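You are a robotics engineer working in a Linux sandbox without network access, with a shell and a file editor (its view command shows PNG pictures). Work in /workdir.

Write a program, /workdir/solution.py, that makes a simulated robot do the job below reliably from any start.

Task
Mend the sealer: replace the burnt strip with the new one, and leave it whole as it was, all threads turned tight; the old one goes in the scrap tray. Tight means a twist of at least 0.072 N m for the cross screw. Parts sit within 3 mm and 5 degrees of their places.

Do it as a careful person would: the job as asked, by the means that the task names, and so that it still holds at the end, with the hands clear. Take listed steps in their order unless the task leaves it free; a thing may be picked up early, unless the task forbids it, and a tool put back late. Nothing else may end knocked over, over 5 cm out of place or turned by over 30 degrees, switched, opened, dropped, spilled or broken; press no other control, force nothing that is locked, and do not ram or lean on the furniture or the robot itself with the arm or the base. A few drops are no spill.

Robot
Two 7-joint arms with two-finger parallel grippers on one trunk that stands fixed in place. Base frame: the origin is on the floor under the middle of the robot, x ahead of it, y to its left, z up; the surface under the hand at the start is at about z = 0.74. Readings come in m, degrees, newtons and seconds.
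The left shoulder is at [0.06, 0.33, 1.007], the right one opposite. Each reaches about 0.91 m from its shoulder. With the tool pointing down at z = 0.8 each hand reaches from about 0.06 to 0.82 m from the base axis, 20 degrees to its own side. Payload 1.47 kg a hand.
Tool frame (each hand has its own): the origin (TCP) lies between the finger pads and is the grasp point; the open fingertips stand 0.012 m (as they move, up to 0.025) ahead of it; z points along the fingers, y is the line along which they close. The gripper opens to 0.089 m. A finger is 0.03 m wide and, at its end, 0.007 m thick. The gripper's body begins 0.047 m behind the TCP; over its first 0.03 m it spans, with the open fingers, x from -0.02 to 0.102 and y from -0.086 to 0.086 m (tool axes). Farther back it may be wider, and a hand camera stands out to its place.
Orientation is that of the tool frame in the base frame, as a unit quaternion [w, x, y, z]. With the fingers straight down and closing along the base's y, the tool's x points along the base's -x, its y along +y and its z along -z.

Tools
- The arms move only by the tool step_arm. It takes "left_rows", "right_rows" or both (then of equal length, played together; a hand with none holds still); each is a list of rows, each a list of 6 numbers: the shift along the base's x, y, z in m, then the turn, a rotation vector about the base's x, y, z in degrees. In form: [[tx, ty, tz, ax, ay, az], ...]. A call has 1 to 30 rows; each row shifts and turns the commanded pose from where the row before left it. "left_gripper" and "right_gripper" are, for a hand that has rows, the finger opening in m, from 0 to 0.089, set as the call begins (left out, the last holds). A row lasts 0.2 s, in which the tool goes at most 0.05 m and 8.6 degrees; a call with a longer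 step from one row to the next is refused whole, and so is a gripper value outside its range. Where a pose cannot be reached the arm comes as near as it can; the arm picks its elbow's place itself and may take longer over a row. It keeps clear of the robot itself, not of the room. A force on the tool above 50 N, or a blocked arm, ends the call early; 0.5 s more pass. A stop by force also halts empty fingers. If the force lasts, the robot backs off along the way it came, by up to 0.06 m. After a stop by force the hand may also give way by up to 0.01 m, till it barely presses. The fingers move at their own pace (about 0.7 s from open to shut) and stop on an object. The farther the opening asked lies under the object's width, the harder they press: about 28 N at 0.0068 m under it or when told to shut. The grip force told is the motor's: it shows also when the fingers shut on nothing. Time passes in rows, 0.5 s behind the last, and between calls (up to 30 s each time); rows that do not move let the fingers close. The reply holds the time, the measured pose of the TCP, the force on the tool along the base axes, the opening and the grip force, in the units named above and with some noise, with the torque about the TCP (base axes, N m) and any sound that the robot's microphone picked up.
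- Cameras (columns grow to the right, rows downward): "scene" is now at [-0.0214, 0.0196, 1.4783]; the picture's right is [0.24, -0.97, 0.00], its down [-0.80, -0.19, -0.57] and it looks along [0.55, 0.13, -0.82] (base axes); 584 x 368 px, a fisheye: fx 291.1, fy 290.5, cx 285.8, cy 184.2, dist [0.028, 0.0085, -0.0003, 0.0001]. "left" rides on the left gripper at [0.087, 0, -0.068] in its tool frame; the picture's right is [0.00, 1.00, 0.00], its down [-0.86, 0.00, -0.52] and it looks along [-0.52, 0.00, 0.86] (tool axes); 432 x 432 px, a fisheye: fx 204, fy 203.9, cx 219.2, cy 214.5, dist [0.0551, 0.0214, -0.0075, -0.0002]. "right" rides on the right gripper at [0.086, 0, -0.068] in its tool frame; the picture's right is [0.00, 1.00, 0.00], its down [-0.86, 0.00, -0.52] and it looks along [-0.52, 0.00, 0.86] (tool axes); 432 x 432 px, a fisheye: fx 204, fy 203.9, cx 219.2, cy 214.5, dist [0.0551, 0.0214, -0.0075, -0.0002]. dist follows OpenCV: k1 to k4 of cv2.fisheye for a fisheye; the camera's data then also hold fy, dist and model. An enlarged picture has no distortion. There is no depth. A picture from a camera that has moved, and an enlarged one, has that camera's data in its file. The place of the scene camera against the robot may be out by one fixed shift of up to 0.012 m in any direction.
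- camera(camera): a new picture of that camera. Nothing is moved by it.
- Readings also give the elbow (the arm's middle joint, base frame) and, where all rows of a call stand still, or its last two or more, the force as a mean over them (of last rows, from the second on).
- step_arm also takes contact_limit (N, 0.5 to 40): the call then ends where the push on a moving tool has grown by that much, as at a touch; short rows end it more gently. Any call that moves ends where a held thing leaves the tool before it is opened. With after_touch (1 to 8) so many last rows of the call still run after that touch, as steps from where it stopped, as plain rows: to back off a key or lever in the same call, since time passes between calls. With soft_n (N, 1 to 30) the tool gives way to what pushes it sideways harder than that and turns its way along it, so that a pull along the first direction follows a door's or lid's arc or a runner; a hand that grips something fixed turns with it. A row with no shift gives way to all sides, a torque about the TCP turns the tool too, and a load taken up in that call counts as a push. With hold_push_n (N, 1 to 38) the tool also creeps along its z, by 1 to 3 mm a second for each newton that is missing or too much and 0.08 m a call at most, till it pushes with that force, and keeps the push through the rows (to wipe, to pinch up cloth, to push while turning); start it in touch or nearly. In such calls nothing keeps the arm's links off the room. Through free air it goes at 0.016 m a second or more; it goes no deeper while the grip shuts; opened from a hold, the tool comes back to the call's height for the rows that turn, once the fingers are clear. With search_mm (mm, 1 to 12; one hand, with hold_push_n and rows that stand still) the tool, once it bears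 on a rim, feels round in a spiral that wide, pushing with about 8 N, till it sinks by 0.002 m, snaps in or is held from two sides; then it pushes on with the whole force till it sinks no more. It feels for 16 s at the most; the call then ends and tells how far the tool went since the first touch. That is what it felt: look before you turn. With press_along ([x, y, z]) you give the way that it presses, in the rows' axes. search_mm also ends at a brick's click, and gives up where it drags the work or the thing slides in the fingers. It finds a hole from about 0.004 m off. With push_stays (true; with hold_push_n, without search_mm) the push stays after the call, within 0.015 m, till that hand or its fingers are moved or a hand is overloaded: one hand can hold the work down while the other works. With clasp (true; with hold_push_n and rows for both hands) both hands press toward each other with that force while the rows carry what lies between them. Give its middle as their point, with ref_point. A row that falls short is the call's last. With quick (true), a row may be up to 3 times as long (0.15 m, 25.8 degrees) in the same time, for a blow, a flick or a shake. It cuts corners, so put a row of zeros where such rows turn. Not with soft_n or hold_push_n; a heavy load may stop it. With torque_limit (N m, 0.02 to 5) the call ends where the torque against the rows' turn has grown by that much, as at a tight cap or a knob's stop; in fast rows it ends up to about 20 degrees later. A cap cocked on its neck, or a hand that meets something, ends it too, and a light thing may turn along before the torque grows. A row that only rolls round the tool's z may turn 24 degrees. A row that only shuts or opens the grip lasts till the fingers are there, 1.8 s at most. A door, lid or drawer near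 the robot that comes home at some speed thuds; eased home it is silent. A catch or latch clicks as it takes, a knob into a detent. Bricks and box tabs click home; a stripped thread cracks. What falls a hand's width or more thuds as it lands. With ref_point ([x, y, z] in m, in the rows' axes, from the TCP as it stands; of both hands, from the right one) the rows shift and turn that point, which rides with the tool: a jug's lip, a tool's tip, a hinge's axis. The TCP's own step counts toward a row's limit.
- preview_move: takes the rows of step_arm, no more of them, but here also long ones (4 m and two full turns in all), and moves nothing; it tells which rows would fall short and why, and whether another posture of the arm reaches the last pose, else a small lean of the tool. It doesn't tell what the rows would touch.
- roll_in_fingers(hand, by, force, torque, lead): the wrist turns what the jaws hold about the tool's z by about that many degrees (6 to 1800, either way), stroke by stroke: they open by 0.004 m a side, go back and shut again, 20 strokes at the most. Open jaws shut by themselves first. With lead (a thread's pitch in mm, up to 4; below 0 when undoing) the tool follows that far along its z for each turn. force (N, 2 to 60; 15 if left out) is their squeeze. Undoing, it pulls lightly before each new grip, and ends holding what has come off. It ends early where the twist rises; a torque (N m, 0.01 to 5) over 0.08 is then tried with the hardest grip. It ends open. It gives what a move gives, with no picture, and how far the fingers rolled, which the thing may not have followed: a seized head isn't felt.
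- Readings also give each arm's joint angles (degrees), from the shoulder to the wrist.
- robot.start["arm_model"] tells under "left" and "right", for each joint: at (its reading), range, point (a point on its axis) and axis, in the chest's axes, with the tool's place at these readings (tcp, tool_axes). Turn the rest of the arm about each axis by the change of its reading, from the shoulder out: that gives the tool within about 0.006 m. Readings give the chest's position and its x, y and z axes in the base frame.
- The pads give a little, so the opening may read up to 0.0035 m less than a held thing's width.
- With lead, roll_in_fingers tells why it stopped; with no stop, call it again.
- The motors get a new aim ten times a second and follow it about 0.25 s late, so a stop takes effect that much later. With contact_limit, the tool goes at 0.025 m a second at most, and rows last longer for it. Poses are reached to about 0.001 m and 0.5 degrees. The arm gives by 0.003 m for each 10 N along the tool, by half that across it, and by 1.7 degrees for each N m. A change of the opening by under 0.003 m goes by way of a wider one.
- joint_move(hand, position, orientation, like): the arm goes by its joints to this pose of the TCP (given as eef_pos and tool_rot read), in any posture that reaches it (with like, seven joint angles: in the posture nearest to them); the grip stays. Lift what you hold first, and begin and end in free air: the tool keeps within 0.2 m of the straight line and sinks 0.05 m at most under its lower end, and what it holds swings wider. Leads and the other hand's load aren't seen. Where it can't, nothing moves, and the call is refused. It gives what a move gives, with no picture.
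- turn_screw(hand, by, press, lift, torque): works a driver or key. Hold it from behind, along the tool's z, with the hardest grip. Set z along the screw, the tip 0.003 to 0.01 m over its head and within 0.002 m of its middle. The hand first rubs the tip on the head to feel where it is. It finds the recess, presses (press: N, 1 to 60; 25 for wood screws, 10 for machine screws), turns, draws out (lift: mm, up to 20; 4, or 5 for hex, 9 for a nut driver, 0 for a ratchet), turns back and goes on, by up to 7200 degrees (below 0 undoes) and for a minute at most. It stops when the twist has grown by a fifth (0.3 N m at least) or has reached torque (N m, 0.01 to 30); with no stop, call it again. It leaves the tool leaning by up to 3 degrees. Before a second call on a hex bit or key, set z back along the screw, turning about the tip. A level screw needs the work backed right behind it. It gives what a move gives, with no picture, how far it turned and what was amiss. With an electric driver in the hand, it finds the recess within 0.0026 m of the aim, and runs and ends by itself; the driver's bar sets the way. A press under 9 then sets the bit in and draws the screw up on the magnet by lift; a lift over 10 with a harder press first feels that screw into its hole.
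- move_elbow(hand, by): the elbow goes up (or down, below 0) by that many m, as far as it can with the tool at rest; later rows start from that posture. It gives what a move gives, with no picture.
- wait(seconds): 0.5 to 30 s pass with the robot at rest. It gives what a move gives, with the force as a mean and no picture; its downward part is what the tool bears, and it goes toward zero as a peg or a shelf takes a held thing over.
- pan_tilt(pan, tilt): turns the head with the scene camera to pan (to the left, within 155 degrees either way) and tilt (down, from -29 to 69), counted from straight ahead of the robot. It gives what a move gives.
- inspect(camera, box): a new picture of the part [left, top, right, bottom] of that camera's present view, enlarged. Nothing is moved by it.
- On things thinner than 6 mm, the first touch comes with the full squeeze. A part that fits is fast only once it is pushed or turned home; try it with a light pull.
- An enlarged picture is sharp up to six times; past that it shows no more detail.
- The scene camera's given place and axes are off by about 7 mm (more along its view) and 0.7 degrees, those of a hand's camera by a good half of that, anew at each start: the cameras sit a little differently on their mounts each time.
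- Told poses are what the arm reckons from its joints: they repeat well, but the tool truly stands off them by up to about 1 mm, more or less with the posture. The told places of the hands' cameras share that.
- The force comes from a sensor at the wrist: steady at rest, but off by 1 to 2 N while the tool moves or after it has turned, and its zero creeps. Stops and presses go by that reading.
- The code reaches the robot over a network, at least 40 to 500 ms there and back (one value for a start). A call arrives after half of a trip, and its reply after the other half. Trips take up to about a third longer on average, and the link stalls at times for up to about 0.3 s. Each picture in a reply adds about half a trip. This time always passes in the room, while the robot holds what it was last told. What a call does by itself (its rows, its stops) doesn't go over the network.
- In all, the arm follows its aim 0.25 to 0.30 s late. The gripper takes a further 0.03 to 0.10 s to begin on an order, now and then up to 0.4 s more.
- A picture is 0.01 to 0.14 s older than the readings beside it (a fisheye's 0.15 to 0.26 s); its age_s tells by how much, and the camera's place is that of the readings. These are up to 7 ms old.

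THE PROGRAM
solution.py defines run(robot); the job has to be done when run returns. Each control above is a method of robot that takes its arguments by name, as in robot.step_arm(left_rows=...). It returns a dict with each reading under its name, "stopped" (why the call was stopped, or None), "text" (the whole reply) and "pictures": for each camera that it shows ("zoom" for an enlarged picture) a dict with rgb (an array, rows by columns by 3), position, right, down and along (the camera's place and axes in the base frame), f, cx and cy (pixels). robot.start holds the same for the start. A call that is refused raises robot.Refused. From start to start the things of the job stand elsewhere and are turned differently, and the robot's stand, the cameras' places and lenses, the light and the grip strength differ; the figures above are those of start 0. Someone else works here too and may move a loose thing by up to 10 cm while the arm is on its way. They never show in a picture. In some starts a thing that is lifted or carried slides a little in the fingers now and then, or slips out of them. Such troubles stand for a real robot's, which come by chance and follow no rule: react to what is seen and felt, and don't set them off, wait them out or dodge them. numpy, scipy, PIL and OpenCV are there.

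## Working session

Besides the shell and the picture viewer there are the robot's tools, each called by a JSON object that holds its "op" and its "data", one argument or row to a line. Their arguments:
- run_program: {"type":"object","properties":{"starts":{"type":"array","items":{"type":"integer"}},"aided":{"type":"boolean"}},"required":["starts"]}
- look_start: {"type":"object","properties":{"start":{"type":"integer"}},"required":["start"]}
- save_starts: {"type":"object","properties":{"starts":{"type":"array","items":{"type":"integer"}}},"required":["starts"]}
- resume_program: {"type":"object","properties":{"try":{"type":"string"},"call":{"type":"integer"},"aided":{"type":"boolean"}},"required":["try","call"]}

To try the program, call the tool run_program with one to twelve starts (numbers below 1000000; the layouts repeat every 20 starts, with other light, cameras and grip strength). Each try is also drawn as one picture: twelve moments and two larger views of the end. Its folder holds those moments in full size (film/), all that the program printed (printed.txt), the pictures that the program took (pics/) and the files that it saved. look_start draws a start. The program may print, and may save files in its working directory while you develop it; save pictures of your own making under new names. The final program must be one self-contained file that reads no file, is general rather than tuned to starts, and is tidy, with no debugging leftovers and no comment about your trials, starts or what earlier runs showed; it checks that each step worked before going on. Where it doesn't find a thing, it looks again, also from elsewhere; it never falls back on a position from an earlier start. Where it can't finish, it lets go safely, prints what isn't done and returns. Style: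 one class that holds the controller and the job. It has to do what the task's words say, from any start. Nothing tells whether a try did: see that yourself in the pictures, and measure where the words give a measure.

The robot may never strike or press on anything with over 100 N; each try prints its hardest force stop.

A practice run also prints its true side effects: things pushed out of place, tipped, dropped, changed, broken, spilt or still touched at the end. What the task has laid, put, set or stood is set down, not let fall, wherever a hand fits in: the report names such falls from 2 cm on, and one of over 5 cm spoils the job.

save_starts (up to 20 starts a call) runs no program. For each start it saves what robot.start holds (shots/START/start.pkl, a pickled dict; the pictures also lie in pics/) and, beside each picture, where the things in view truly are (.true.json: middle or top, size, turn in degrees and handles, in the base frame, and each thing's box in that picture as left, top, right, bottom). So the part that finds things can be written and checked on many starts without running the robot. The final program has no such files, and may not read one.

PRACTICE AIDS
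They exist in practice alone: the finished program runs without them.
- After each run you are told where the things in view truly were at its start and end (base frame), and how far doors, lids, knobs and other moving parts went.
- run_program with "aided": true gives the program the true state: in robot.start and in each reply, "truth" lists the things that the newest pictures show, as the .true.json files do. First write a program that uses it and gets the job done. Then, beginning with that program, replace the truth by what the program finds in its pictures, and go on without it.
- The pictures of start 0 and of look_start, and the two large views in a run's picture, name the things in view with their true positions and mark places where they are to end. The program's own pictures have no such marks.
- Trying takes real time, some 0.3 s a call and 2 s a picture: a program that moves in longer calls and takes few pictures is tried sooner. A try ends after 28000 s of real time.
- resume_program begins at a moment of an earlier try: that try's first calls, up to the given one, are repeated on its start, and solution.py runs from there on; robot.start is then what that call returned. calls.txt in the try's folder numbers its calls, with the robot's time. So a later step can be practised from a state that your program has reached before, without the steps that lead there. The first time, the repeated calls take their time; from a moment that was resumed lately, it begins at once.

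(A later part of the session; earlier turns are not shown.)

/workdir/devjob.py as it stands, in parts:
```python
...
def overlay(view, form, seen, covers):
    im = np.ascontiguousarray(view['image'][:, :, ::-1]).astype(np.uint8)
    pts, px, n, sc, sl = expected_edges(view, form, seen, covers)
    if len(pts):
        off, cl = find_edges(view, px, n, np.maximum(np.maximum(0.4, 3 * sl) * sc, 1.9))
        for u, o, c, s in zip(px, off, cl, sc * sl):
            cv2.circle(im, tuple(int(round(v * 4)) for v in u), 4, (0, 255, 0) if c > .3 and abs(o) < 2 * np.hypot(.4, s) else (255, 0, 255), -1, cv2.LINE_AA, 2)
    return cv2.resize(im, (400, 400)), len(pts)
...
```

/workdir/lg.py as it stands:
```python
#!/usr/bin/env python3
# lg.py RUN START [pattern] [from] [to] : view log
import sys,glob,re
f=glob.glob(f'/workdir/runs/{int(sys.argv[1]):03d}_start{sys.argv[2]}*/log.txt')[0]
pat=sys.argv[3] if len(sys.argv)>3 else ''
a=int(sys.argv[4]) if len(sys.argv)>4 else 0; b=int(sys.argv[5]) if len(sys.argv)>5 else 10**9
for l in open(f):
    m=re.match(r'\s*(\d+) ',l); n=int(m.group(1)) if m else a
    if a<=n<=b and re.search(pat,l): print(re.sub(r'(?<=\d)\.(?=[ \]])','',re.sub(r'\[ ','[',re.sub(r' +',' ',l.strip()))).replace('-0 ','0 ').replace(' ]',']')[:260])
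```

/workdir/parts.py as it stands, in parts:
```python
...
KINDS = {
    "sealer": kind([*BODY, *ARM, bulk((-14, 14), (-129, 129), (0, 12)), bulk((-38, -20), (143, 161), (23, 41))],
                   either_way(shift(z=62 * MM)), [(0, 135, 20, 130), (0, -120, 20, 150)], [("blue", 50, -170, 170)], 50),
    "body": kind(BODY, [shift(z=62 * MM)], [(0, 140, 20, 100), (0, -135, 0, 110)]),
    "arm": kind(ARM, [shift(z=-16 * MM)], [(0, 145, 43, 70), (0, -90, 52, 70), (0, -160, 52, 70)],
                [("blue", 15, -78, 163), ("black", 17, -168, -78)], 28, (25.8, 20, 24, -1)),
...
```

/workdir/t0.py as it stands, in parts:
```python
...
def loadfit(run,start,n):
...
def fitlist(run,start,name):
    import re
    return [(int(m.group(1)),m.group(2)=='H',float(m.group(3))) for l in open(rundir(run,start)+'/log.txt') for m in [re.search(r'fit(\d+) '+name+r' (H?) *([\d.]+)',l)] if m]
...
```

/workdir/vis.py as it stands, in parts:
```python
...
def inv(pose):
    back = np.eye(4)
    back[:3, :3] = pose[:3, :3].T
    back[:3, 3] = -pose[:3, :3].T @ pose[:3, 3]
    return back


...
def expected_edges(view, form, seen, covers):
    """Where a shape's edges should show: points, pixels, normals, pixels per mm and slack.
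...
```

```bash
cd /workdir && ./lg.py 029 110 . 205 334 | grep -E "turn_|driver|HEIGHT|TROUBLE|w (2|3)" | grep -E "turn_|driver|HEIGHT|TROUBLE| 1 \[" | cut -c1-200; echo; ./lg.py 029 113 "turn_|driver H|HEIGHT|TROUBLE" | cut -c1-190
```

```text
206 395 fit44 driver H 0.79 moved [-1.31 1.66 0.07 -0.3 0.02 0.39] at [-73.74 250.7 250.31 -69 70.14 -69.05]
212 401 HEIGHT right screw 2.9
215 469 turn_ l 0 [401.6 -85.6 1003.3] [0.8 1.1 -85.4] F [0.0, 0.0, -1.5] w 29.2 [67, 14, -18, 95, 4, 74, 143] turned: -90.0
222 480 fit47 driver H 0.83 moved [-0.99 0.51 0.14 0.18 0.03 -0.13] at [-74.68 251.75 250.37 -68.88 70.13 -69.14]
228 487 HEIGHT right screw 3.7
231 542 turn_ l 0 [399.3 -85.5 1004.5] [1.3 1.4 -90.8] F [-0.1, 0.3, -1.1] w 29.2 [62, 13, -12, 94, 2, 74, 139] turned: -453.0
238 553 fit50 driver H 0.79 moved [-0.37 0.35 0.03 -0.07 0.03 0.59] at [-73.8 250.48 249.07 -68.28 70.66 -68.85]
244 559 HEIGHT right screw 5.3
247 611 turn_ l 0 [399.8 -88.4 999] [-1.8 2 74.8] F [-0.1, 0.3, 0.7] w 30.4 [47, 11, 4, 99, 1, 69, -55] turned: -256.0 | stopped: the grip bears no more twist
254 619 fit53 driver H 0.78 moved [-4.42 0.69 -0.33 0.48 -0.03 -0.98] at [-74.38 255.16 249.87 -68.91 69.53 -69.83]
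260 626 HEIGHT right screw 6.0
263 646 turn_ l 0 [402.1 -90 998.5] [-3.9 0.2 168.6] F [0.0, -0.3, 0.6] w 32.3 [64, 12, -13, 98, 1, 69, 39] turned: -5.0 | stopped: the grip bears no more twist
270 655 fit56 driver H 0.82 moved [4.91 -5.72 -0.11 0.41 -0.01 2.57] at [-74.67 251.93 255.33 -66.94 70.36 -67.99]
276 662 HEIGHT right screw 5.8
279 682 turn_ l 0 [401.3 -93.4 996.8] [4.4 0.5 -158.5] F [0.9, -1.0, -0.5] w 34.0 [61, 12, -10, 97, -1, 70, 73] turned: -19.0 | stopped: the driver slides in the grip
279 682 turn {'stopped': 'the driver slides in the grip', 'time_s': 682.5, 'turned': -19.0}
286 693 fit59 driver H 0.78 moved [0.99 0.26 0.07 0.17 0 1.55] at [-73.83 250 254.47 -65.58 71.36 -66.92]
291 702 fit60 driver H 0.77 moved [0.83 -0.79 0.02 -0.01 0 0.22] at [-73.61 249.11 254.89 -65.42 71.46 -66.76]
298 721 step_ r 1 [403.6 -49.4 1030.5] [35.1 -34.7 85] F [-0.4, -0.2, 0.1] w 30.0
302 729 step_ r 1 [372.3 -259.3 1019.6] [0.1 -0.1 89.8] F [-0.1, -0.1, 0.0] w 30.0
304 732 step_ r 1 [372.8 -259.7 1019.8] [0.1 -0.1 89.7] F [-0.1, -0.1, -0.7] w 30.0
307 732 fit61 driver H 0.73 moved [-0.2 0.68 4.31 -2.96 0.01 -0.33] at [-28.17 -261.32 196.22 -0.03 -5.07 179.57]
308 734 step_ r 1 [372.6 -259.7 1029.3] [0.1 -0.1 89.8] F [-0.1, -0.1, -1.1] w 30.0
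314 746 step_ l 1 [403.9 -1.1 1056.8] [-44.9 0.2 0.4] F [0.3, 4.8, 0.1] w 34.0
325 766 fit62 driver H 0.75 moved [0.8 -1.07 0.06 0.61 0 -0.08] at [-75.04 247.41 254.06 -68.38 69.23 -70.19]
331 772 HEIGHT right screw 5.9
334 803 turn_ l 0 [404.2 -85.4 1000.8] [0.1 -0.3 -118.2] F [0.3, -0.3, -0.2] w 0.0 [56, 12, -7, 96, 2, 71, 111] turned: -129.0 | stopped: the bit has slid off the head
334 803 TROUBLE the driver slipped out of the fingers

146 187 TROUBLE the new strip slipped out of the fingers
234 292 fit55 driver H 0.87 moved [-0.29 -1.38 0.82 -0.9 0.03 -0.61] at [-31.53 -310.36 192.08 0.31 -1.17 178.82]
252 327 fit56 driver H 0.87 moved [0.21 0.84 0.07 -0.41 0.01 0.27] at [-75.65 247.9 253.81 -69.38 69.64 -69.18]
258 334 HEIGHT right screw 0.2
261 401 turn_ l 0 [451.5 -35.6 995.3] [-0.3 0.4 100] F [-0.3, -0.3, -0.5] w 29.2 [160, -46, -90, 95, -46, 86, -7] turned: -373.0 | stopped: the bit has found no recess
268 409 fit59 driver H 0.86 moved [0.2 -0.23 0.15 0.34 0.02 0.11] at [-76.41 248.34 254.56 -69.26 69.17 -69.21]
274 414 HEIGHT right screw 0.5
277 467 turn_ l 0 [450 -33.9 1000.3] [1.3 0.1 -102.4] F [-0.2, -0.2, -1.0] w 29.2 [169, -22, -116, 97, -22, 74, 136] turned: -694.0
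284 477 fit62 driver H 0.79 moved [-1.23 -0.71 0.12 -0.07 0.03 0.11] at [-76.58 250.34 253.81 -69.03 69.33 -69.21]
290 483 HEIGHT right screw 2.6
293 545 turn_ l 0 [449.2 -34.9 996.8] [1.6 0.4 -97.5] F [-0.2, -0.1, -1.1] w 29.2 [171, -21, -118, 97, -21, 74, 140] turned: -371.0
300 555 fit65 driver H 0.78 moved [-0.05 -0.84 0.16 -0.02 0.03 1.14] at [-74.75 250.1 255.66 -68.05 69.92 -68.46]
306 561 HEIGHT right screw 3.9
309 621 turn_ l 0 [446.4 -33.8 990.6] [2.4 0.9 -94.6] F [-0.4, 0.1, -1.0] w 29.2 [172, -21, -119, 98, -21, 74, 143] turned: -91.0
316 632 fit68 driver H 0.90 moved [7.61 -6.11 0.02 -0.04 0.03 2.91] at [-73.77 241.79 261.19 -66.26 71.23 -66.19]
321 640 fit69 driver H 0.90 moved [-0.05 -0.24 0.03 -0.03 0.03 -0.01] at [-73.91 241.82 261.43 -66.27 71.24 -66.21]
337 666 fit70 driver H 0.85 moved [-0.25 -1.15 0.06 -0.85 0.03 -0.01] at [-28.58 -309.28 192.6 0.87 1.41 -179.81]
354 696 fit71 driver H 0.87 moved [0.85 0.01 0.06 -0.53 0.02 0.58] at [-76.08 247.38 254.32 -69.15 69.97 -69.09]
360 702 HEIGHT right screw 4.5
363 776 turn_ l 0 [450.8 -37.5 996.3] [-1.1 1.5 119.3] F [-0.2, 0.4, 0.3] w 29.2 [159, -42, -93, 96, -42, 82, 10] turned: -717.0 | stopped: the bit has found no recess
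370 784 fit74 driver H 0.79 moved [-2.86 -1.24 0.26 0.45 0.02 0.62] at [-75.69 250.35 255.73 -67.77 70.02 -68.84]
376 790 HEIGHT right screw 6.1
379 844 turn_ l 0 [449.5 -36.1 998.2] [2.4 1.2 -103] F [0.2, -0.1, -1.3] w 29.2 [170, -24, -115, 96, -24, 76, 137] turned: -483.0
386 855 fit77 driver H 0.78 moved [-0.64 -1.22 0.09 -0.17 0.03 0.13] at [-74.77 252.46 256.24 -68.57 70.16 -68.44]
392 860 HEIGHT right screw 5.6
395 936 turn_ l 0 [450.7 -37.2 995.5] [2.3 1.8 -94.8] F [0.3, 0.4, -0.7] w 29.2 [174, -23, -119, 95, -22, 76, 144] turned: -441.0
402 947 fit80 driver H 0.84 moved [0.21 -0.47 0.11 0.1 0.03 0.81] at [-74.71 252.21 257.24 -67.65 70.38 -67.88]
408 952 HEIGHT right screw 5.6
411 1016 turn_ l 0 [449.5 -36.1 995.7] [3.5 2.3 -96.8] F [0.2, -0.1, -1.2] w 29.2 [172, -24, -116, 94, -25, 78, 144] turned: -766.0
418 1027 fit83 driver H 0.84 moved [-0.5 0.03 0.02 -0.02 0.02 1.59] at [-74.11 252.04 257.5 -66.13 71.28 -66.78]
424 1032 HEIGHT right screw 6.7
427 1076 turn_ l 0 [452.5 -41.8 981.3] [-1.4 3.7 53] F [-0.5, 0.7, 4.6] w 29.2 [161, -58, -84, 94, -54, 90, -50] turned: 0.0 | stopped: the bit has found no recess
434 1084 fit86 driver H 0.89 moved [6.53 -6.36 -0.02 -0.28 0.03 0.35] at [-75.63 244.3 263.17 -66.17 71.56 -66.51]
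439 1092 fit87 driver H 0.91 moved [0.19 -0.24 0.01 0 0.03 0.08] at [-75.77 243.96 263.07 -65.98 71.77 -66.66]
455 1117 fit88 driver H 0.88 moved [-0.21 -1.6 0.14 -0.74 0.03 0.07] at [-27.55 -307.62 192.6 0.04 0.74 -179.65]
472 1148 fit89 driver H 0.86 moved [0.65 0.39 0.14 -0.1 0.01 0.15] at [-75.18 247.76 253.76 -69.28 69.8 -69.25]
478 1153 HEIGHT right screw 6.1
481 1181 turn_ l 0 [450.8 -38.4 996.1] [0.3 0.1 -120] F [0.0, 0.7, -0.4] w 29.7 [174, -20, -122, 97, -18, 73, 116] turned: -64.0 | stopped: the driver slides in the grip
488 1192 fit92 driver H 0.82 moved [-2.64 1.58 -0.15 0.09 -0.02 -1.19] at [-74.93 251.78 253.04 -69.68 68.78 -70.21]
494 1196 HEIGHT right screw 6.0
497 1215 turn_ l 0 [451.8 -40.8 994.9] [0 -0.5 163.1] F [-0.1, 0.3, 0.0] w 31.5 [169, -26, -113, 96, -25, 75, 43] turned: -4.0 | stopped: the grip bears no more twist
504 1224 fit95 driver H 0.80 moved [-1.22 0.76 -0.08 0.53 -0.03 0.1] at [-75.63 252.75 252.03 -69.72 68.28 -70.09]
510 1229 HEIGHT right screw 5.4
513 1248 turn_ l 0 [451.7 -40.7 993.9] [-0.3 -0.5 172.9] F [-0.3, 0.1, 0.3] w 33.1 [170, -25, -115, 96, -24, 75, 52] turned: -19.0 | stopped: the driver slides in the grip
520 1256 fit98 driver H 0.88 moved [4.67 -6.1 -0.14 0.17 -0.02 2.27] at [-76.48 247.98 258.15 -67.68 69.19 -68.55]
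526 1262 HEIGHT right screw 4.8
529 1278 turn_ l 0 [452.8 -42.9 991] [-0.7 0.1 130.8] F [0.6, -0.3, 0.1] w 33.6 [167, -28, -110, 96, -27, 75, 13] turned: -40.0 | stopped: the driver slides in the grip
536 1287 fit101 driver H 0.86 moved [2.64 -6.26 0.27 -0.16 0.03 2.41] at [-75.71 245.02 264.42 -66.04 70.52 -66.55]
542 1292 HEIGHT right screw 5.6
545 1310 turn_ l 0 [456.8 -44.1 987.7] [-1.9 -0.7 173] F [0.0, -0.4, -0.1] w 34.0 [171, -25, -117, 96, -24, 73, 53] turned: -39.0 | stopped: the bit has left its recess
552 1319 fit104 driver H 0.71 moved [-3 3.36 0.02 0.91 -0.02 0.07] at [-75.42 247.84 260.9 -65.47 70.08 -67.35]
557 1327 fit105 driver H 0.87 moved [1.75 -2.67 0.1 -0.09 -0.02 1.28] at [-75.08 245.93 263.15 -64.6 70.69 -66.34]
573 1352 fit106 driver H 0.84 moved [0.32 -0.81 0.62 -0.97 0 -0.19] at [-28.04 -307.81 192.88 -0.42 -1.64 179.9]
591 1384 fit107 driver H 0.84 moved [0.23 0.46 -0.15 0.05 -0.03 0.08] at [-76.02 246.65 254.58 -68.94 69.88 -69.9]
597 1389 HEIGHT right screw 5.6
600 1445 turn_ l 0 [451.6 -40 989.7] [-0.5 0.5 -178.2] F [0.0, -0.1, -0.9] w 33.6 [164, -34, -104, 95, -33, 78, 68] turned: -153.0 | stopped: the driver slides in the grip
607 1454 fit110 driver H 0.72 moved [-0.69 -6.76 0.04 0.45 0 0.42] at [-76.3 249.35 261.64 -68.49 69.17 -69.62]
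613 1460 HEIGHT right screw 5.2
613 1460 TROUBLE the right screw does not come loose
618 1466 fit113 driver H 0.74 moved [0.27 -0.38 -0.05 -0.03 -0.01 0.08] at [-74.63 249.36 262.18 -68.49 69.18 -69.53]
624 1472 HEIGHT right screw 5.6
627 1491 turn_ l 0 [454.9 -41.5 984.2] [0.3 -0.3 173] F [-0.4, -0.1, 0.4] w 33.6 [172, -24, -118, 96, -22, 73, 51] turned: -69.0 | stopped: the driver slides in the grip
634 1500 fit116 driver H 0.85 moved [3.02 -6.69 0.08 0.45 0 2.52] at [-76.28 245.97 268.51 -66.2 70.08 -68.01]
640 1505 HEIGHT right screw 5.7
643 1522 turn_ l 0 [449.8 -46.2 982.8] [-0.3 -0.7 108.8] F [0.9, 0.2, -0.8] w 33.1 [167, -30, -109, 97, -29, 75, -7] turned: -18.0 | stopped: the driver slides in the grip
650 1530 fit119 driver H 0.83 moved [-0.02 -0.25 0.2 -0.08 0.01 1.25] at [-76.06 246.2 269.32 -65.59 70.83 -67.12]
655 1538 fit120 driver H 0.79 moved [0.07 -0.01 0.14 -0.12 0.01 0.02] at [-75.8 245.81 269.31 -65.66 70.93 -67.06]
671 1562 fit121 driver H 0.87 moved [-0.23 -0.04 0.19 -0.65 0.01 -0.2] at [-27.78 -302.49 191.25 -0.07 0.85 -179.96]
689 1594 fit122 driver H 0.88 moved [1.06 -0.22 0.3 0.11 0.04 0.37] at [-76.19 246.77 254.42 -68.65 68.66 -69.38]
695 1598 HEIGHT right screw 5.7
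698 1622 turn_ l 0 [449.6 -38.2 994.6] [-1.3 0.7 162.5] F [-0.5, -0.6, -0.2] w 30.8 [168, -22, -115, 98, -21, 72, 41] turned: -34.0 | stopped: the grip bears no more twist
705 1631 fit125 driver H 0.80 moved [-2.4 1.26 -0.3 -0.05 -0.03 -0.43] at [-75.12 249.38 253.11 -69.01 68.65 -69.24]
711 1636 HEIGHT right screw 3.4
714 1654 turn_ l 0 [453.3 -39.4 993.5] [-0.5 0.3 173.2] F [0.5, 0.0, 1.2] w 33.1 [171, -23, -117, 97, -21, 73, 51] turned: -19.0 | stopped: the driver slides in the grip
721 1663 fit128 driver H 0.85 moved [2.17 -3.67 -0.1 0.1 -0.01 2.11] at [-75.81 249.35 257.5 -67.33 69.67 -68.1]
727 1669 HEIGHT right screw 5.2
730 1687 turn_ l 0 [452.1 -40.3 992.1] [2.6 0.5 -174.4] F [-0.2, -0.6, -0.5] w 33.6 [172, -21, -118, 98, -21, 72, 64] turned: -17.0 | stopped: the driver slides in the grip
737 1696 fit131 driver H 0.77 moved [1.57 -2.87 -0.09 0.1 -0.01 1.33] at [-75.47 245.76 260.15 -66.17 70.47 -66.99]
743 1703 HEIGHT right screw 5.5
746 1719 turn_ l 0 [450.3 -46.9 990.3] [-1.8 -0.4 119.3] F [0.2, -0.3, 0.3] w 34.0 [167, -27, -110, 97, -27, 73, 2] turned: -17.0 | stopped: the driver slides in the grip
753 1727 fit134 driver H 0.73 moved [-0.67 0.96 0.16 0 0.03 0.93] at [-75.28 247.84 259.49 -65.8 70.71 -66.44]
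758 1734 fit135 driver H 0.75 moved [-0.5 0.88 0.07 -0.01 0.02 -0.17] at [-75.08 248.19 258.73 -65.92 70.67 -66.59]
774 1759 fit136 driver H 0.84 moved [-0.44 -3.27 0.65 -0.83 0.04 0.72] at [-27.52 -306.94 193.31 -0.37 1.29 -179.01]
789 1793 TROUBLE the driver slipped out of the fingers
790 1794 TROUBLE the left arm stopped (stopped in row 1 (left hand): the held thing left the tool; the commanded pose is now the measured one)
```

```bash
cd /workdir && ./lg.py 029 113 "right screw" | cut -c1-150 | grep fit | awk '{print $1,$3,$6,$(NF-3)}' | tr '\n' ';'; echo; ls runs/029_start113/pics | wc -l; ls runs/029_start113/pics | sed -n '200,212p'; cat fm.py | head -20; sed -n 1,40p t0.py | cut -c1-200
```

```text
258 fit58 0.71 3.17;274 fit61 0.78 3.47;290 fit64 0.81 5.62;306 fit67 0.88 6.93;360 fit73 0.89 7.52;376 fit76 0.68 9.06;392 fit79 0.91 8.64;408 fit82 0.87 8.63;424 fit85 0.85 9.72;478 fit91 0.68 9.06;494 fit94 0.88 9.02;510 fit97 0.81 8.39;526 fit100 0.76 7.84;542 fit103 0.91 8.57;597 fit109 0.87 8.62;613 fit112 0.72 8.16;624 fit115 0.87 8.59;640 fit118 0.83 8.73;695 fit124 0.82 8.65;711 fit127 0.60 6.38;727 fit130 0.68 8.25;743 fit133 0.85 8.54;
654
204_left.png
205_zoom.json
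205_zoom.png
206_zoom.json
206_zoom.png
214_left.json
214_left.png
215_zoom.json
215_zoom.png
216_zoom.json
216_zoom.png
223_zoom.json
223_zoom.png
#!/usr/bin/env python3
# fm.py RUN START fit... : stack fit overlays -> /tmp/o.png
import sys,glob,cv2,numpy as np
d=glob.glob(f'/workdir/runs/{int(sys.argv[1]):03d}_start{sys.argv[2]}*/')[0]
a=[]
for i in sys.argv[3:]:
    im=cv2.imread(f'{d}fits/{i}.jpg'); cv2.putText(im,i,(3,16),0,.6,(0,0,255),2)
    a+=[im[:,k:k+400] for k in range(0,im.shape[1],400)]
c=min(4,len(a)); a+=[a[0]*0]*(-len(a)%c)
cv2.imwrite('/tmp/o.png',np.vstack([np.hstack(a[k:k+c]) for k in range(0,len(a),c)]))
import sys,time,pickle
from types import SimpleNamespace
from functools import partial
exec(open('/workdir/vis.py').read()+open('/workdir/parts.py').read())
src=open('/workdir/devjob.py').read(); exec(src[src.index('def overlay'):src.index('class DevJob')])
np.set_printoptions(precision=2,suppress=True,linewidth=200)
import glob
import json,os
_IDX={}
def rundir(run,start): return glob.glob(f'/workdir/runs/{run:03d}_start{start}')[0] if glob.glob(f'/workdir/runs/{run:03d}_start{start}') else glob.glob(f'/workdir/runs/{run:03d}_start{start}*')[0]
def _key(l): return tuple(np.round(np.r_[l['position'],l['along'],l['f'],l['cx'],l.get('age_s',0)],4))
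def loadpic(png):
    p=json.load(open(png[:-4]+'.json')); p['rgb']=cv2.imread(png)[:,:,::-1].copy(); return p
def loadfit(run,start,n):
    R=rundir(run,start)
    if R not in _IDX:
        fs=sorted(glob.glob(R+'/pics/*.json')); _IDX[R]=(fs,np.array([_key(json.load(open(f))) for f in fs]))
    d=pickle.load(open(f'{R}/fits/{n}.pkl','rb')); fs,K=_IDX[R]
    for v in d['views']:
        f=fs[np.abs((K-_key(v['lens']))*(1e3,1e3,1e3,1e3,1e3,1e3,.1,.1,100)).sum(1).argmin()]; v['file']=f[:-5]+'.png'
        v['image']=make_view(loadpic(v['file']))['image']
    d['covers']=[[(f,inv(v['pose'])@p,.0003) for f,p in v['hands']]+[(KINDS[k].form,inv(v['pose'])@p,-.0003) for k,p in d['things'].items() if k in KINDS] for v in d['views']]
    return d
def fitlist(run,start,name):
    import re
    return [(int(m.group(1)),m.group(2)=='H',float(m.group(3))) for l in open(rundir(run,start)+'/log.txt') for m in [re.search(r'fit(\d+) '+name+r' (H?) *([\d.]+)',l)] if m]
def refit(d,doubt=None,span='same',pose=None):
    pose=d['pose'] if pose is None else pose
    by,m=best_nudge([(v,KINDS[d['name']].form,inv(v['pose'])@pose,c) for v,c in zip(d['views'],d['covers'])],d['doubt'] if doubt is None else doubt,d['span'] if isinstance(span,str) else span)
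    return pose@by,m
def show(items,out='/tmp/o.png',cols=4):
    a=[overlay(v,KINDS[d['name']].form,inv(v['pose'])@p,c) for d,p in items for v,c in zip(d['views'],d['covers'])]
    a=[i for i,n in a if n>2]; c=min(cols,len(a)); a+=[a[0]*0]*(-len(a)%c)
    cv2.imwrite(out,np.vstack([np.hstack(a[k:k+c]) for k in range(0,len(a),c)]))
```

```bash
cd /workdir && for s in 101 102 103 107; do echo == $s; ./lg.py 029 $s "turn_|HEIGHT|TROUBLE|STEP" | grep -v "turn {" | sed -E 's/\[[-0-9. ]+\] F \[[^]]*\]//; s/\[[-0-9, ]+\] turned/turned/' | cut -c1-130; done
```

```text
== 101
0 0 STEP 0 find the sealer and the tools real 0
64 49 STEP 1 pull the hinge pin real 217
90 131 STEP 2 lift off the arm real 258
143 207 TROUBLE the left arm fell short of its aim
143 207 STEP 3 lay the new strip ready real 365
199 253 STEP 4 undo the right screw real 422
267 353 TROUBLE the right screw is not to be seen in its hole
278 364 HEIGHT right screw 0.7
281 427 turn_ l 0 [401.5 -36.3 1000.4]  w 29.1 turned: -473.0
294 443 HEIGHT right screw 1.2
297 495 turn_ l 0 [401.2 -34.5 1002.6]  w 29.1 turned: -473.0
310 510 HEIGHT right screw 3.2
313 574 turn_ l 0 [400.4 -35.3 1003.8]  w 29.1 turned: -746.0
326 592 HEIGHT right screw 5.2
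329 652 turn_ l 0 [401.3 -37 1003.8]  w 29.1 turned: -383.0 | stopped: it comes no further out
342 668 HEIGHT right screw 5.1
345 723 turn_ l 0 [400.2 -35.7 1004]  w 29.1 turned: -473.0 | stopped: it comes no further out
358 738 HEIGHT right screw 6.5
358 738 STEP 5 undo the left screw real 1144
368 747 TROUBLE the left screw is not to be seen in its hole
378 754 TROUBLE the left screw is not to be seen in its hole
388 762 TROUBLE the left screw is not to be seen in its hole
== 102
0 0 STEP 0 find the sealer and the tools real 0
65 49 STEP 1 pull the hinge pin real 223
91 133 STEP 2 lift off the arm real 260
128 171 STEP 3 lay the new strip ready real 309
164 205 STEP 4 undo the right screw real 353
205 263 TROUBLE the driver slipped out of the fingers
206 264 TROUBLE the right arm stopped (stopped in row 2 (right hand): the held thing left the tool; the commanded pose is now the 
257 342 HEIGHT right screw 0.4
260 406 turn_ l 0 [453.8 -85.7 1000.2]  w 29.5 turned: -634.0
273 423 HEIGHT right screw 1.2
276 486 turn_ l 0 [450.4 -84.8 998]  w 29.3 turned: -1018.0
289 502 HEIGHT right screw 4.0
292 563 turn_ l 0 [450.6 -84.2 998.9]  w 29.3 turned: -1018.0
305 580 HEIGHT right screw 4.9
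308 635 turn_ l 0 [445.7 -77.7 990.7]  w 29.3 turned: -433.0 | stopped: it comes no further out
321 652 HEIGHT right screw 5.7
324 670 turn_ l 0 [446.5 -81.3 989.2]  w 31.6 turned: -3.0 | stopped: the grip bears no more twist
376 749 HEIGHT right screw 4.5
376 749 STEP 5 undo the left screw real 1083
386 759 HEIGHT left screw 0.0
389 831 turn_ l 0 [451.6 148.1 1003]  w 30.8 turned: -826.0
401 846 HEIGHT left screw 1.8
404 903 turn_ l 0 [450.2 149.9 1000.5]  w 29.5 turned: -481.0
416 917 HEIGHT left screw 3.1
419 973 turn_ l 0 [451.4 147.5 999.4]  w 29.3 turned: -361.0
431 987 HEIGHT left screw 4.3
434 1052 turn_ l 0 [456 154.7 985.2]  w 29.3 turned: -107.0 | stopped: the bit has left its recess
441 1058 TROUBLE the driver cannot be made out in the fingers
444 1058 TROUBLE the driver cannot be made out in the fingers
452 1064 TROUBLE the left screw is not to be seen in its hole
== 103
0 0 STEP 0 find the sealer and the tools real 0
65 52 STEP 1 pull the hinge pin real 222
91 140 STEP 2 lift off the arm real 260
128 181 STEP 3 lay the new strip ready real 314
164 218 STEP 4 undo the right screw real 360
234 327 HEIGHT right screw 0.4
237 392 turn_ l 0 [400.8 -135.6 1000.4]  w 29.3 turned: -473.0
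250 409 HEIGHT right screw 1.9
253 470 turn_ l 0 [400.4 -135.9 1002.3]  w 29.3 turned: -1008.0
266 488 HEIGHT right screw 4.2
269 549 turn_ l 0 [401 -134.7 1002.8]  w 29.3 turned: -1008.0
282 566 HEIGHT right screw 6.3
285 618 turn_ l 0 [399.8 -137.7 996.1]  w 32.8 turned: -307.0 | stopped: the grip bears no more twist
298 633 HEIGHT right screw 5.8
301 652 turn_ l 0 [402.3 -137.2 994]  w 34.1 turned: -32.0 | stopped: the driver slides in the grip
314 669 HEIGHT right screw 5.6
317 702 turn_ l 0 [400.3 -139.4 986.2]  w 33.5 turned: -239.0 | stopped: the driver slides in the grip
330 716 HEIGHT right screw 5.5
333 752 turn_ l 0 [401.8 -139.2 980]  w 31.6 turned: -156.0 | stopped: the grip bears no more twist
346 769 HEIGHT right screw 5.7
349 786 turn_ l 0 [403.2 -137.4 980.1]  w 33.1 turned: -3.0 | stopped: the grip bears no more twist
362 802 HEIGHT right screw 5.9
365 821 turn_ l 0 [401.5 -140 980.2]  w 33.5 turned: -3.0 | stopped: the grip bears no more twist
378 836 HEIGHT right screw 5.5
381 857 turn_ l 0 [398.7 -138.2 980.2]  w 33.1 turned: -32.0 | stopped: the grip bears no more twist
394 873 HEIGHT right screw 5.7
397 889 turn_ l 0 [399.1 -138.7 980.2]  w 34.1 turned: -3.0 | stopped: the grip bears no more twist
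410 904 HEIGHT right screw 5.5
413 921 turn_ l 0 [399.7 -140.6 980]  w 33.1 turned: -3.0 | stopped: the grip bears no more twist
465 1005 HEIGHT right screw 6.0
468 1034 turn_ l 0 [402.5 -136.6 1001.8]  w 30.8 turned: -51.0 | stopped: the grip bears no more twist
475 1045 TROUBLE the driver cannot be made out in the fingers
484 1052 HEIGHT right screw 5.6
487 1069 turn_ l 0 [405.3 -141.9 1002]  w 32.4 turned: 0.0 | stopped: the grip bears no more twist
500 1084 HEIGHT right screw 5.8
503 1102 turn_ l 0 [404.6 -143 1002.1]  w 33.5 turned: -3.0 | stopped: the driver slides in the grip
516 1117 HEIGHT right screw 5.9
519 1140 turn_ l 0 [409.3 -138.2 1002.2]  w 32.0 turned: -51.0 | stopped: the bit has left its recess
547 1186 TROUBLE the driver cannot be made out in the fingers
553 1192 TROUBLE the driver cannot be made out in the fingers
== 107
0 0 STEP 0 find the sealer and the tools real 0
63 51 STEP 1 pull the hinge pin real 220
89 139 STEP 2 lift off the arm real 261
126 178 STEP 3 lay the new strip ready real 311
163 216 STEP 4 undo the right screw real 358
184 251 TROUBLE the right camera's views of the sealer disagree
251 355 HEIGHT right screw 0.3
254 421 turn_ l 0 [401.4 15.3 1001.8]  w 29.2 turned: -473.0
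267 439 HEIGHT right screw 1.5
270 498 turn_ l 0 [401.9 13.1 1002.7]  w 29.2 turned: -473.0
283 514 HEIGHT right screw 3.2
286 567 turn_ l 0 [401 14.1 1004.7]  w 29.2 turned: -474.0
299 584 HEIGHT right screw 4.5
302 637 turn_ l 0 [402.4 15 1005.1]  w 29.2 turned: -473.0
315 655 HEIGHT right screw 5.5
318 716 turn_ l 0 [401.9 14.4 1004.9]  w 29.2 turned: -383.0 | stopped: it comes no further out
331 733 HEIGHT right screw 6.1
334 790 turn_ l 0 [401 14.1 1004.4]  w 29.2 turned: -473.0 | stopped: it comes no further out
347 808 HEIGHT right screw 6.0
347 808 STEP 5 undo the left screw real 1185
357 818 HEIGHT left screw -0.1
360 890 turn_ l 0 [400.4 250.7 1001]  w 29.2 turned: -491.0
372 904 HEIGHT left screw 1.2
375 959 turn_ l 0 [398 249.6 1002.2]  w 29.2 turned: -493.0
387 974 HEIGHT left screw 2.6
390 1037 turn_ l 0 [399.5 250.8 1003.5]  w 29.2 turned: -451.0
418 1082 TROUBLE the driver cannot be made out in the fingers
447 1127 HEIGHT left screw 3.9
450 1188 turn_ l 0 [399.2 248.6 1003.6]  w 29.2 turned: -493.0
462 1202 HEIGHT left screw 4.5
465 1257 turn_ l 0 [400.3 249.3 1003.5]  w 29.2 turned: -493.0 | stopped: it comes no further out
477 1271 HEIGHT left screw 5.0
480 1329 turn_ l 0 [403.9 246.6 998.1]  w 32.4 turned: -302.0 | stopped: the driver slides in the grip
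492 1342 HEIGHT left screw 4.9
492 1342 STEP 6 stand the right screw in its holder real 2021
517 1376 TROUBLE the right hand is held down
518 1377 TROUBLE the right hand is held down
534 1393 TROUBLE the right screw stopped 9.4 mm short of its place
```

```bash
cd /workdir && cat > sp.py <<'E'
#!/usr/bin/env python3
# sp.py RUN START name [idx...] : raw crops of the views in which a thing was fitted (last view), with overlay
import sys
exec(open('/workdir/t0.py').read())
run,start,name=int(sys.argv[1]),int(sys.argv[2]),sys.argv[3]
L=fitlist(run,start,name); sel=[int(a) for a in sys.argv[4:]]
L=[l for l in L if not sel or l[0] in sel][-20:]
ims=[]
for n,h,m in L:
    d=loadfit(run,start,n)
    best=max(d['views'],key=lambda v: len(expected_edges(v,KINDS[name].form,inv(v['pose'])@d['result'],[])[0])*v['lens']['f'])
    im=cv2.resize(np.ascontiguousarray(best['image'][:,:,::-1]).astype(np.uint8),(300,300)); cv2.putText(im,f'{n} {m}',(3,16),0,.6,(0,0,255),2); ims.append(im)
c=min(5,len(ims)); ims+=[ims[0]*0]*(-len(ims)%c)
cv2.imwrite('/tmp/o.png',np.vstack([np.hstack(ims[k:k+c]) for k in range(0,len(ims),c)]))
E
chmod +x sp.py; ./sp.py 29 103 "right screw"; ./lg.py 029 107 . 505 535 | cut -c1-200
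```

```text
505 1363 step_ r 1 [402.1 6.8 850.2] [0.3 0 -89.6] F [-0.2, -0.2, 2.9] w 0.0
506 1364 step_ r 1 [401.1 7.1 848.3] [-0.1 -0.4 -89.6] F [0.3, 0.2, -0.2] w 20.0
507 1366 step_ r 5 [402 7.4 867.4] [0 -0.4 -89.5] F [-0.2, -0.1, 0.1] w 20.0
508 1367 step_ r 2 [401.6 6.6 897.8] [0 -0.4 -89.6] F [-0.4, -0.5, 0.0] w 20.0
509 1368 step_ r 1 [401.6 6.6 897.5] [-0.1 -0.4 -89.6] F [-0.2, -0.5, -0.1] w 20.0
510 1368 fit95 right screw 0.92 moved [0.06 0.05 0.06 0 0 -0.01] at [-1.15 -117.13 9.75 0 0 0.06]
511 1371 step_ r 12 [401.6 6.5 852] [0.3 0.1 -90] F [0.3, 0.3, 0.3] w 20.0 [90, 16, -47, 124, 16, 46, -57]
512 1371 fit96 right screw 0.93 moved [-0.11 -0.58 0.19 0 0 -0.02] at [-1.25 -117.71 9.93 0 0 0.03]
513 1372 step_ r 3 [401.6 6.5 848.6] [0.1 0 -90] F [-0.1, -0.2, -0.1] w 20.0
514 1372 fit97 right screw 0.98 moved [0.12 0.45 0.1 0 0 0.09] at [-1.14 -117.26 10.04 0 0 0.12]
515 1374 step_ r 1 [401.7 6.6 848.9] [0.3 0.1 -90] F [-0.1, -0.3, -0.1] w 20.0
516 1375 step_ r 1 [402.3 6.4 849] [-0.1 0.4 -90.2] F [1.6, -0.7, 0.0] w 8.5
517 1376 step_ r 5 [401.7 6.3 849] [-0.3 0.3 -90] F [0.5, 0.8, 0.3] w 8.5 stopped in row 3 (right hand): TOUCH;
517 1376 TROUBLE the right hand is held down
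518 1377 step_ r 5 [401.6 6.2 849.1] [-0.1 0.1 -90.2] F [-0.2, 0.0, -0.6] w 8.5 stopped in row 3 (right hand): TOUCH;
518 1377 TROUBLE the right hand is held down
519 1379 step_ r 5 [401.4 6.5 867.1] [-0.1 0.1 -90.2] F [0.3, -0.2, 0.3] w 8.5
520 1380 step_ r 1 [401.5 6.5 886.7] [-0.1 0.1 -90] F [0.4, 0.0, 0.2] w 8.5
521 1382 step_ r 6 [340.3 -137.6 886.8] [-0.1 0.1 -90] F [0.2, 0.5, 0.5] w 8.5
522 1383 step_ r 3 [341 -136.8 844.1] [-0.1 0.1 -90.2] F [0.2, -0.4, 0.3] w 8.5
524 1383 fit98 right screw H 0.95 moved [0.14 -0.6 -1.03 -0.31 -0.02 0] at [-62.6 -261.26 4.18 -0.46 -0.03 0.29]
524 1383 fit99 right holder 0.98 moved [1.1 1.23 0.87 0 0 0.18] at [-61.22 -259.54 -44.83 0 0 0.18]
525 1384 step_ r 1 [342.2 -134.8 846.2] [0.3 0.5 -90.1] F [-0.1, -0.3, 0.2] w 8.5
526 1387 step_ r 9 [341.4 -135.4 811.4] [0.3 0.5 -90] F [0.3, 0.2, 0.1] w 8.5
528 1387 fit100 right screw H 0.92 moved [-0.11 -0.43 -0.38 0.17 0.1 0] at [-62.18 -260.05 -28.83 0.21 0.05 0.3]
528 1387 fit101 right holder 1.00 moved [-0.12 0.23 0.72 0 0 -0.09] at [-61.34 -259.31 -44.12 0 0 0.09]
529 1388 step_ r 1 [341.5 -134.2 811.7] [0.3 0.5 -90] F [0.5, 0.1, 0.1] w 8.5
531 1388 fit102 right screw H 0.93 moved [0.06 0.06 0.13 0.1 0 0] at [-62.06 -258.61 -28.78 0.31 0.08 0.29]
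531 1388 fit103 right holder 0.85 moved [-0.07 0.65 0.37 0 0 -0.09] at [-61.4 -258.66 -43.74 0 0 0]
532 1390 step_ r 1 [341.6 -134.4 812.5] [0.3 0.5 -90.1] F [0.3, 0.2, -0.1] w 8.5
533 1392 step_ r 15 [341.9 -134.6 805.9] [0.3 0.5 -90.1] F [0.5, -0.9, 0.9] w 8.5 [87, -10, -55, 154, -15, 32, -45] stopped in row 8 (right hand): TOUCH;
534 1393 step_ r 3 [341.5 -133.5 812.5] [-0.5 0.5 -90.1] F [-0.1, 0.0, 0.0] w 8.5
534 1393 TROUBLE the right screw stopped 9.4 mm short of its place
534 1393 END real 2088
```

View /tmp/o.png

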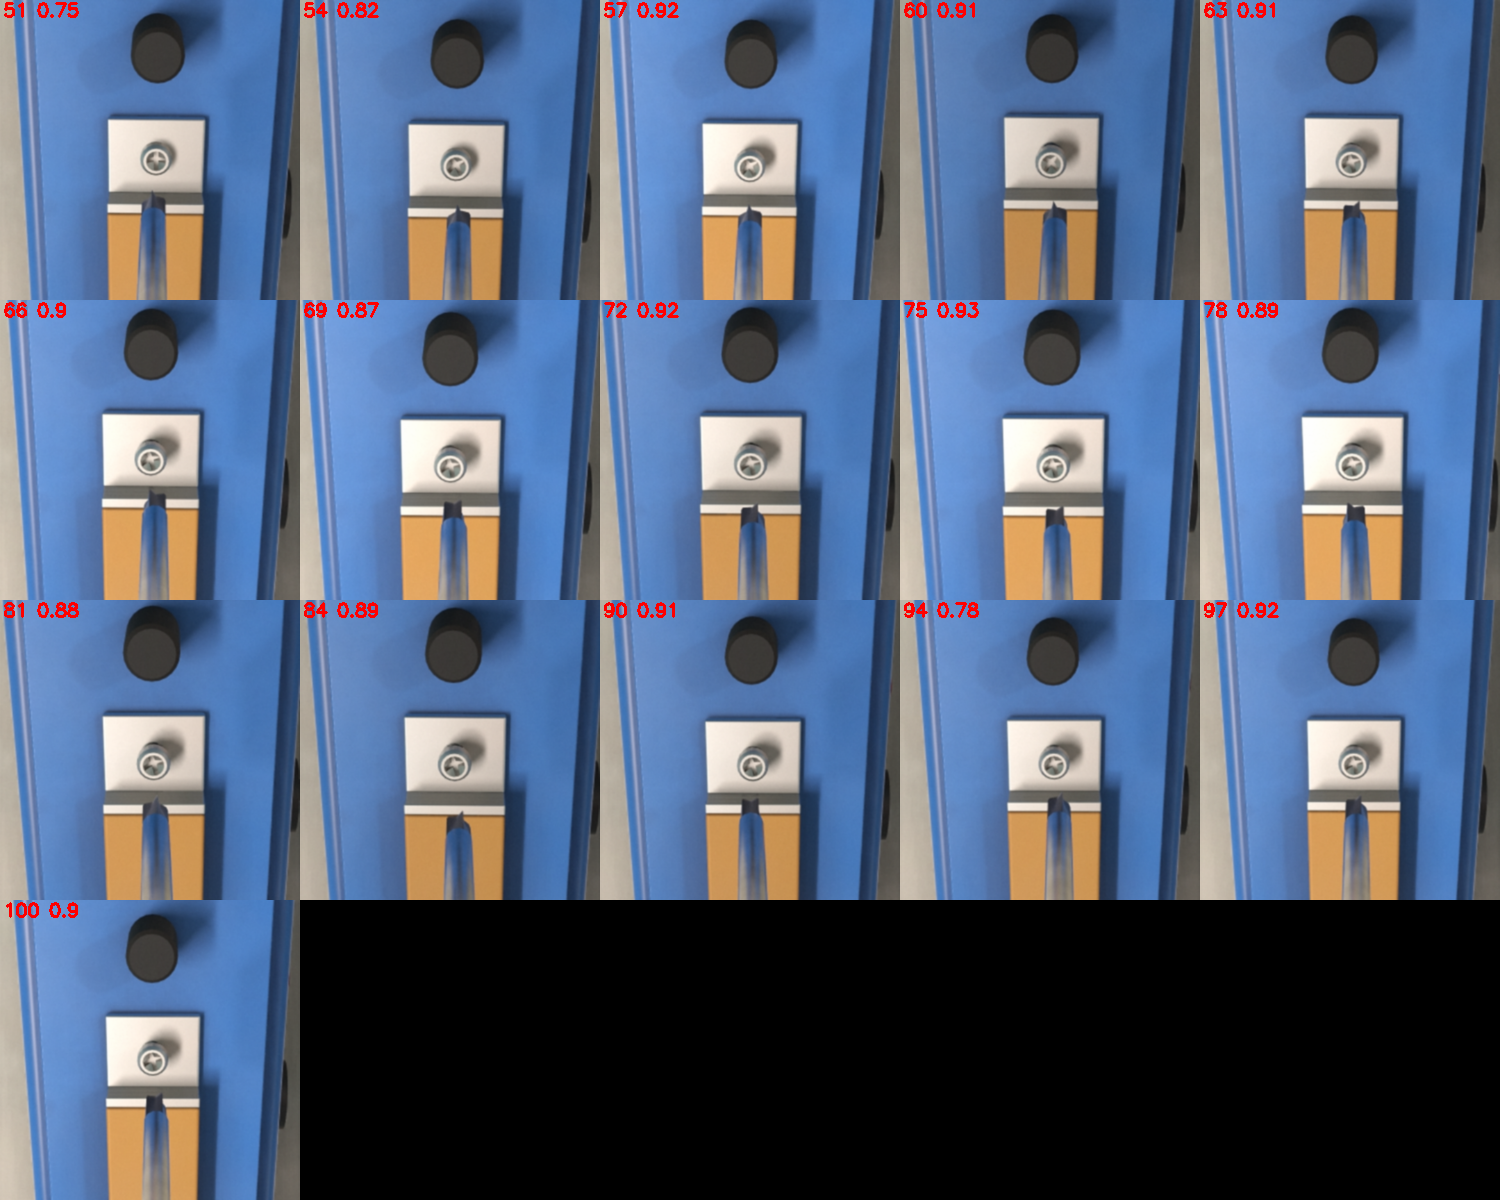

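```bash
cd /workdir && for s in 100 101 102 103 107 110 113 115; do echo "$s: $(./lg.py 029 $s 'cal |CAL (left|right)' | awk '/cal /{printf "%s ",$4} /CAL/{sub(/.*CAL/,"");print}' | cut -c1-170)"; done; python3 - <<'E'
exec(open('/workdir/t0.py').read())
ds=[loadfit(29,107,n) for n in (97,102,103)]
ims=[]
for d in ds:
    for v,c in zip(d['views'],d['covers']):
        ims.append(overlay(v,KINDS[d['name']].form,inv(v['pose'])@d['result'],c)[0])
cv2.imwrite('/tmp/o.png',np.hstack([ims[0],ims[1],ims[2],ims[4]]))
E
```

```text
100: 0.65 0.62 0.64 0.65  left [1.14 -0.14 -1.9 0.54 -0.36 0.02] [403.01 30.51 813.91 0 0 -0.01]
0.63 0.68 0.69 0.73  right [-1.4 -1.26 2.88 0.23 0.39 -0.25] [401.39 29.96 814.24 0 0 0.29]
101: 0.55 0.56 0.56 0.60  left [-0.76 -0.72 5.55 0.1 -0.12 -0.3] [401.33 78.95 813.25 0 0 -0.19]
0.64 0.65 0.50 0.57  right [2.67 -1.65 2.69 0.12 0.42 0.1] [401.8 80.42 813.85 0 0 0.04]
102: 0.69 0.60 0.66 0.70  left [-0.58 -3.65 4.4 -0.04 -0.13 -0.1] [452.3 29.32 815.31 0 0 0]
0.66 0.67 0.68 0.69  right [-3.57 2.6 4.09 -0.01 0.26 -0.33] [450.52 30.85 814.04 0 0 0.39]
103: 0.73 0.67 0.75 0.78  left [1.7 -2.04 1.08 -0.13 0.1 -0.54] [401.35 -21.12 814.05 0 0 -0.06]
0.60 0.64 0.72 0.73  right [-1.02 -2.9 -10.87 0.24 0.4 -0.45] [402.03 -19.09 814.55 0 0 0.25]
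107: 0.53 0.63 0.75 0.77  left [-2.55 -0.74 -9.39 -0.26 -0.5 -0.25] [402.33 129.23 813.61 0 0 -0.08]
0.49 0.38 0.39 0.39 0.62 0.63 0.57 0.65  right [-2.51 -0.57 11.01 0.66 0.56 -0.26] [400.72 130.59 814.4 0 0 0.32]
110: 0.63 0.66 0.72 0.75  left [1.08 -1.93 4.76 0.21 -0.34 -0.1] [402.05 28.89 813.98 0 0 -0.08]
0.77 0.79 0.82 0.79  right [1.39 -0.11 9.89 -0.16 0.18 0.28] [402.13 31.33 814.07 0 0 -0.19]
113: 0.62 0.67 0.61 0.73  left [6.48 1.38 -4.75 0.03 0.05 0.35] [451.36 78.48 813.53 0 0 -0.09]
0.63 0.71 0.76 0.77  right [1.31 3.29 2.64 0.09 -0.26 0.02] [451.89 80.75 813.67 0 0 0.18]
115: 0.59 0.51 0.74 0.73  left [-1.06 2.21 -6.6 -0.32 0.13 -0.1] [502.25 -19.58 813.87 0 0 0.03]
0.68 0.75 0.69 0.71  right [1.29 3.59 -0.87 0.01 0.41 -0.15] [502.89 -21.03 812.87 0 0 0]
```

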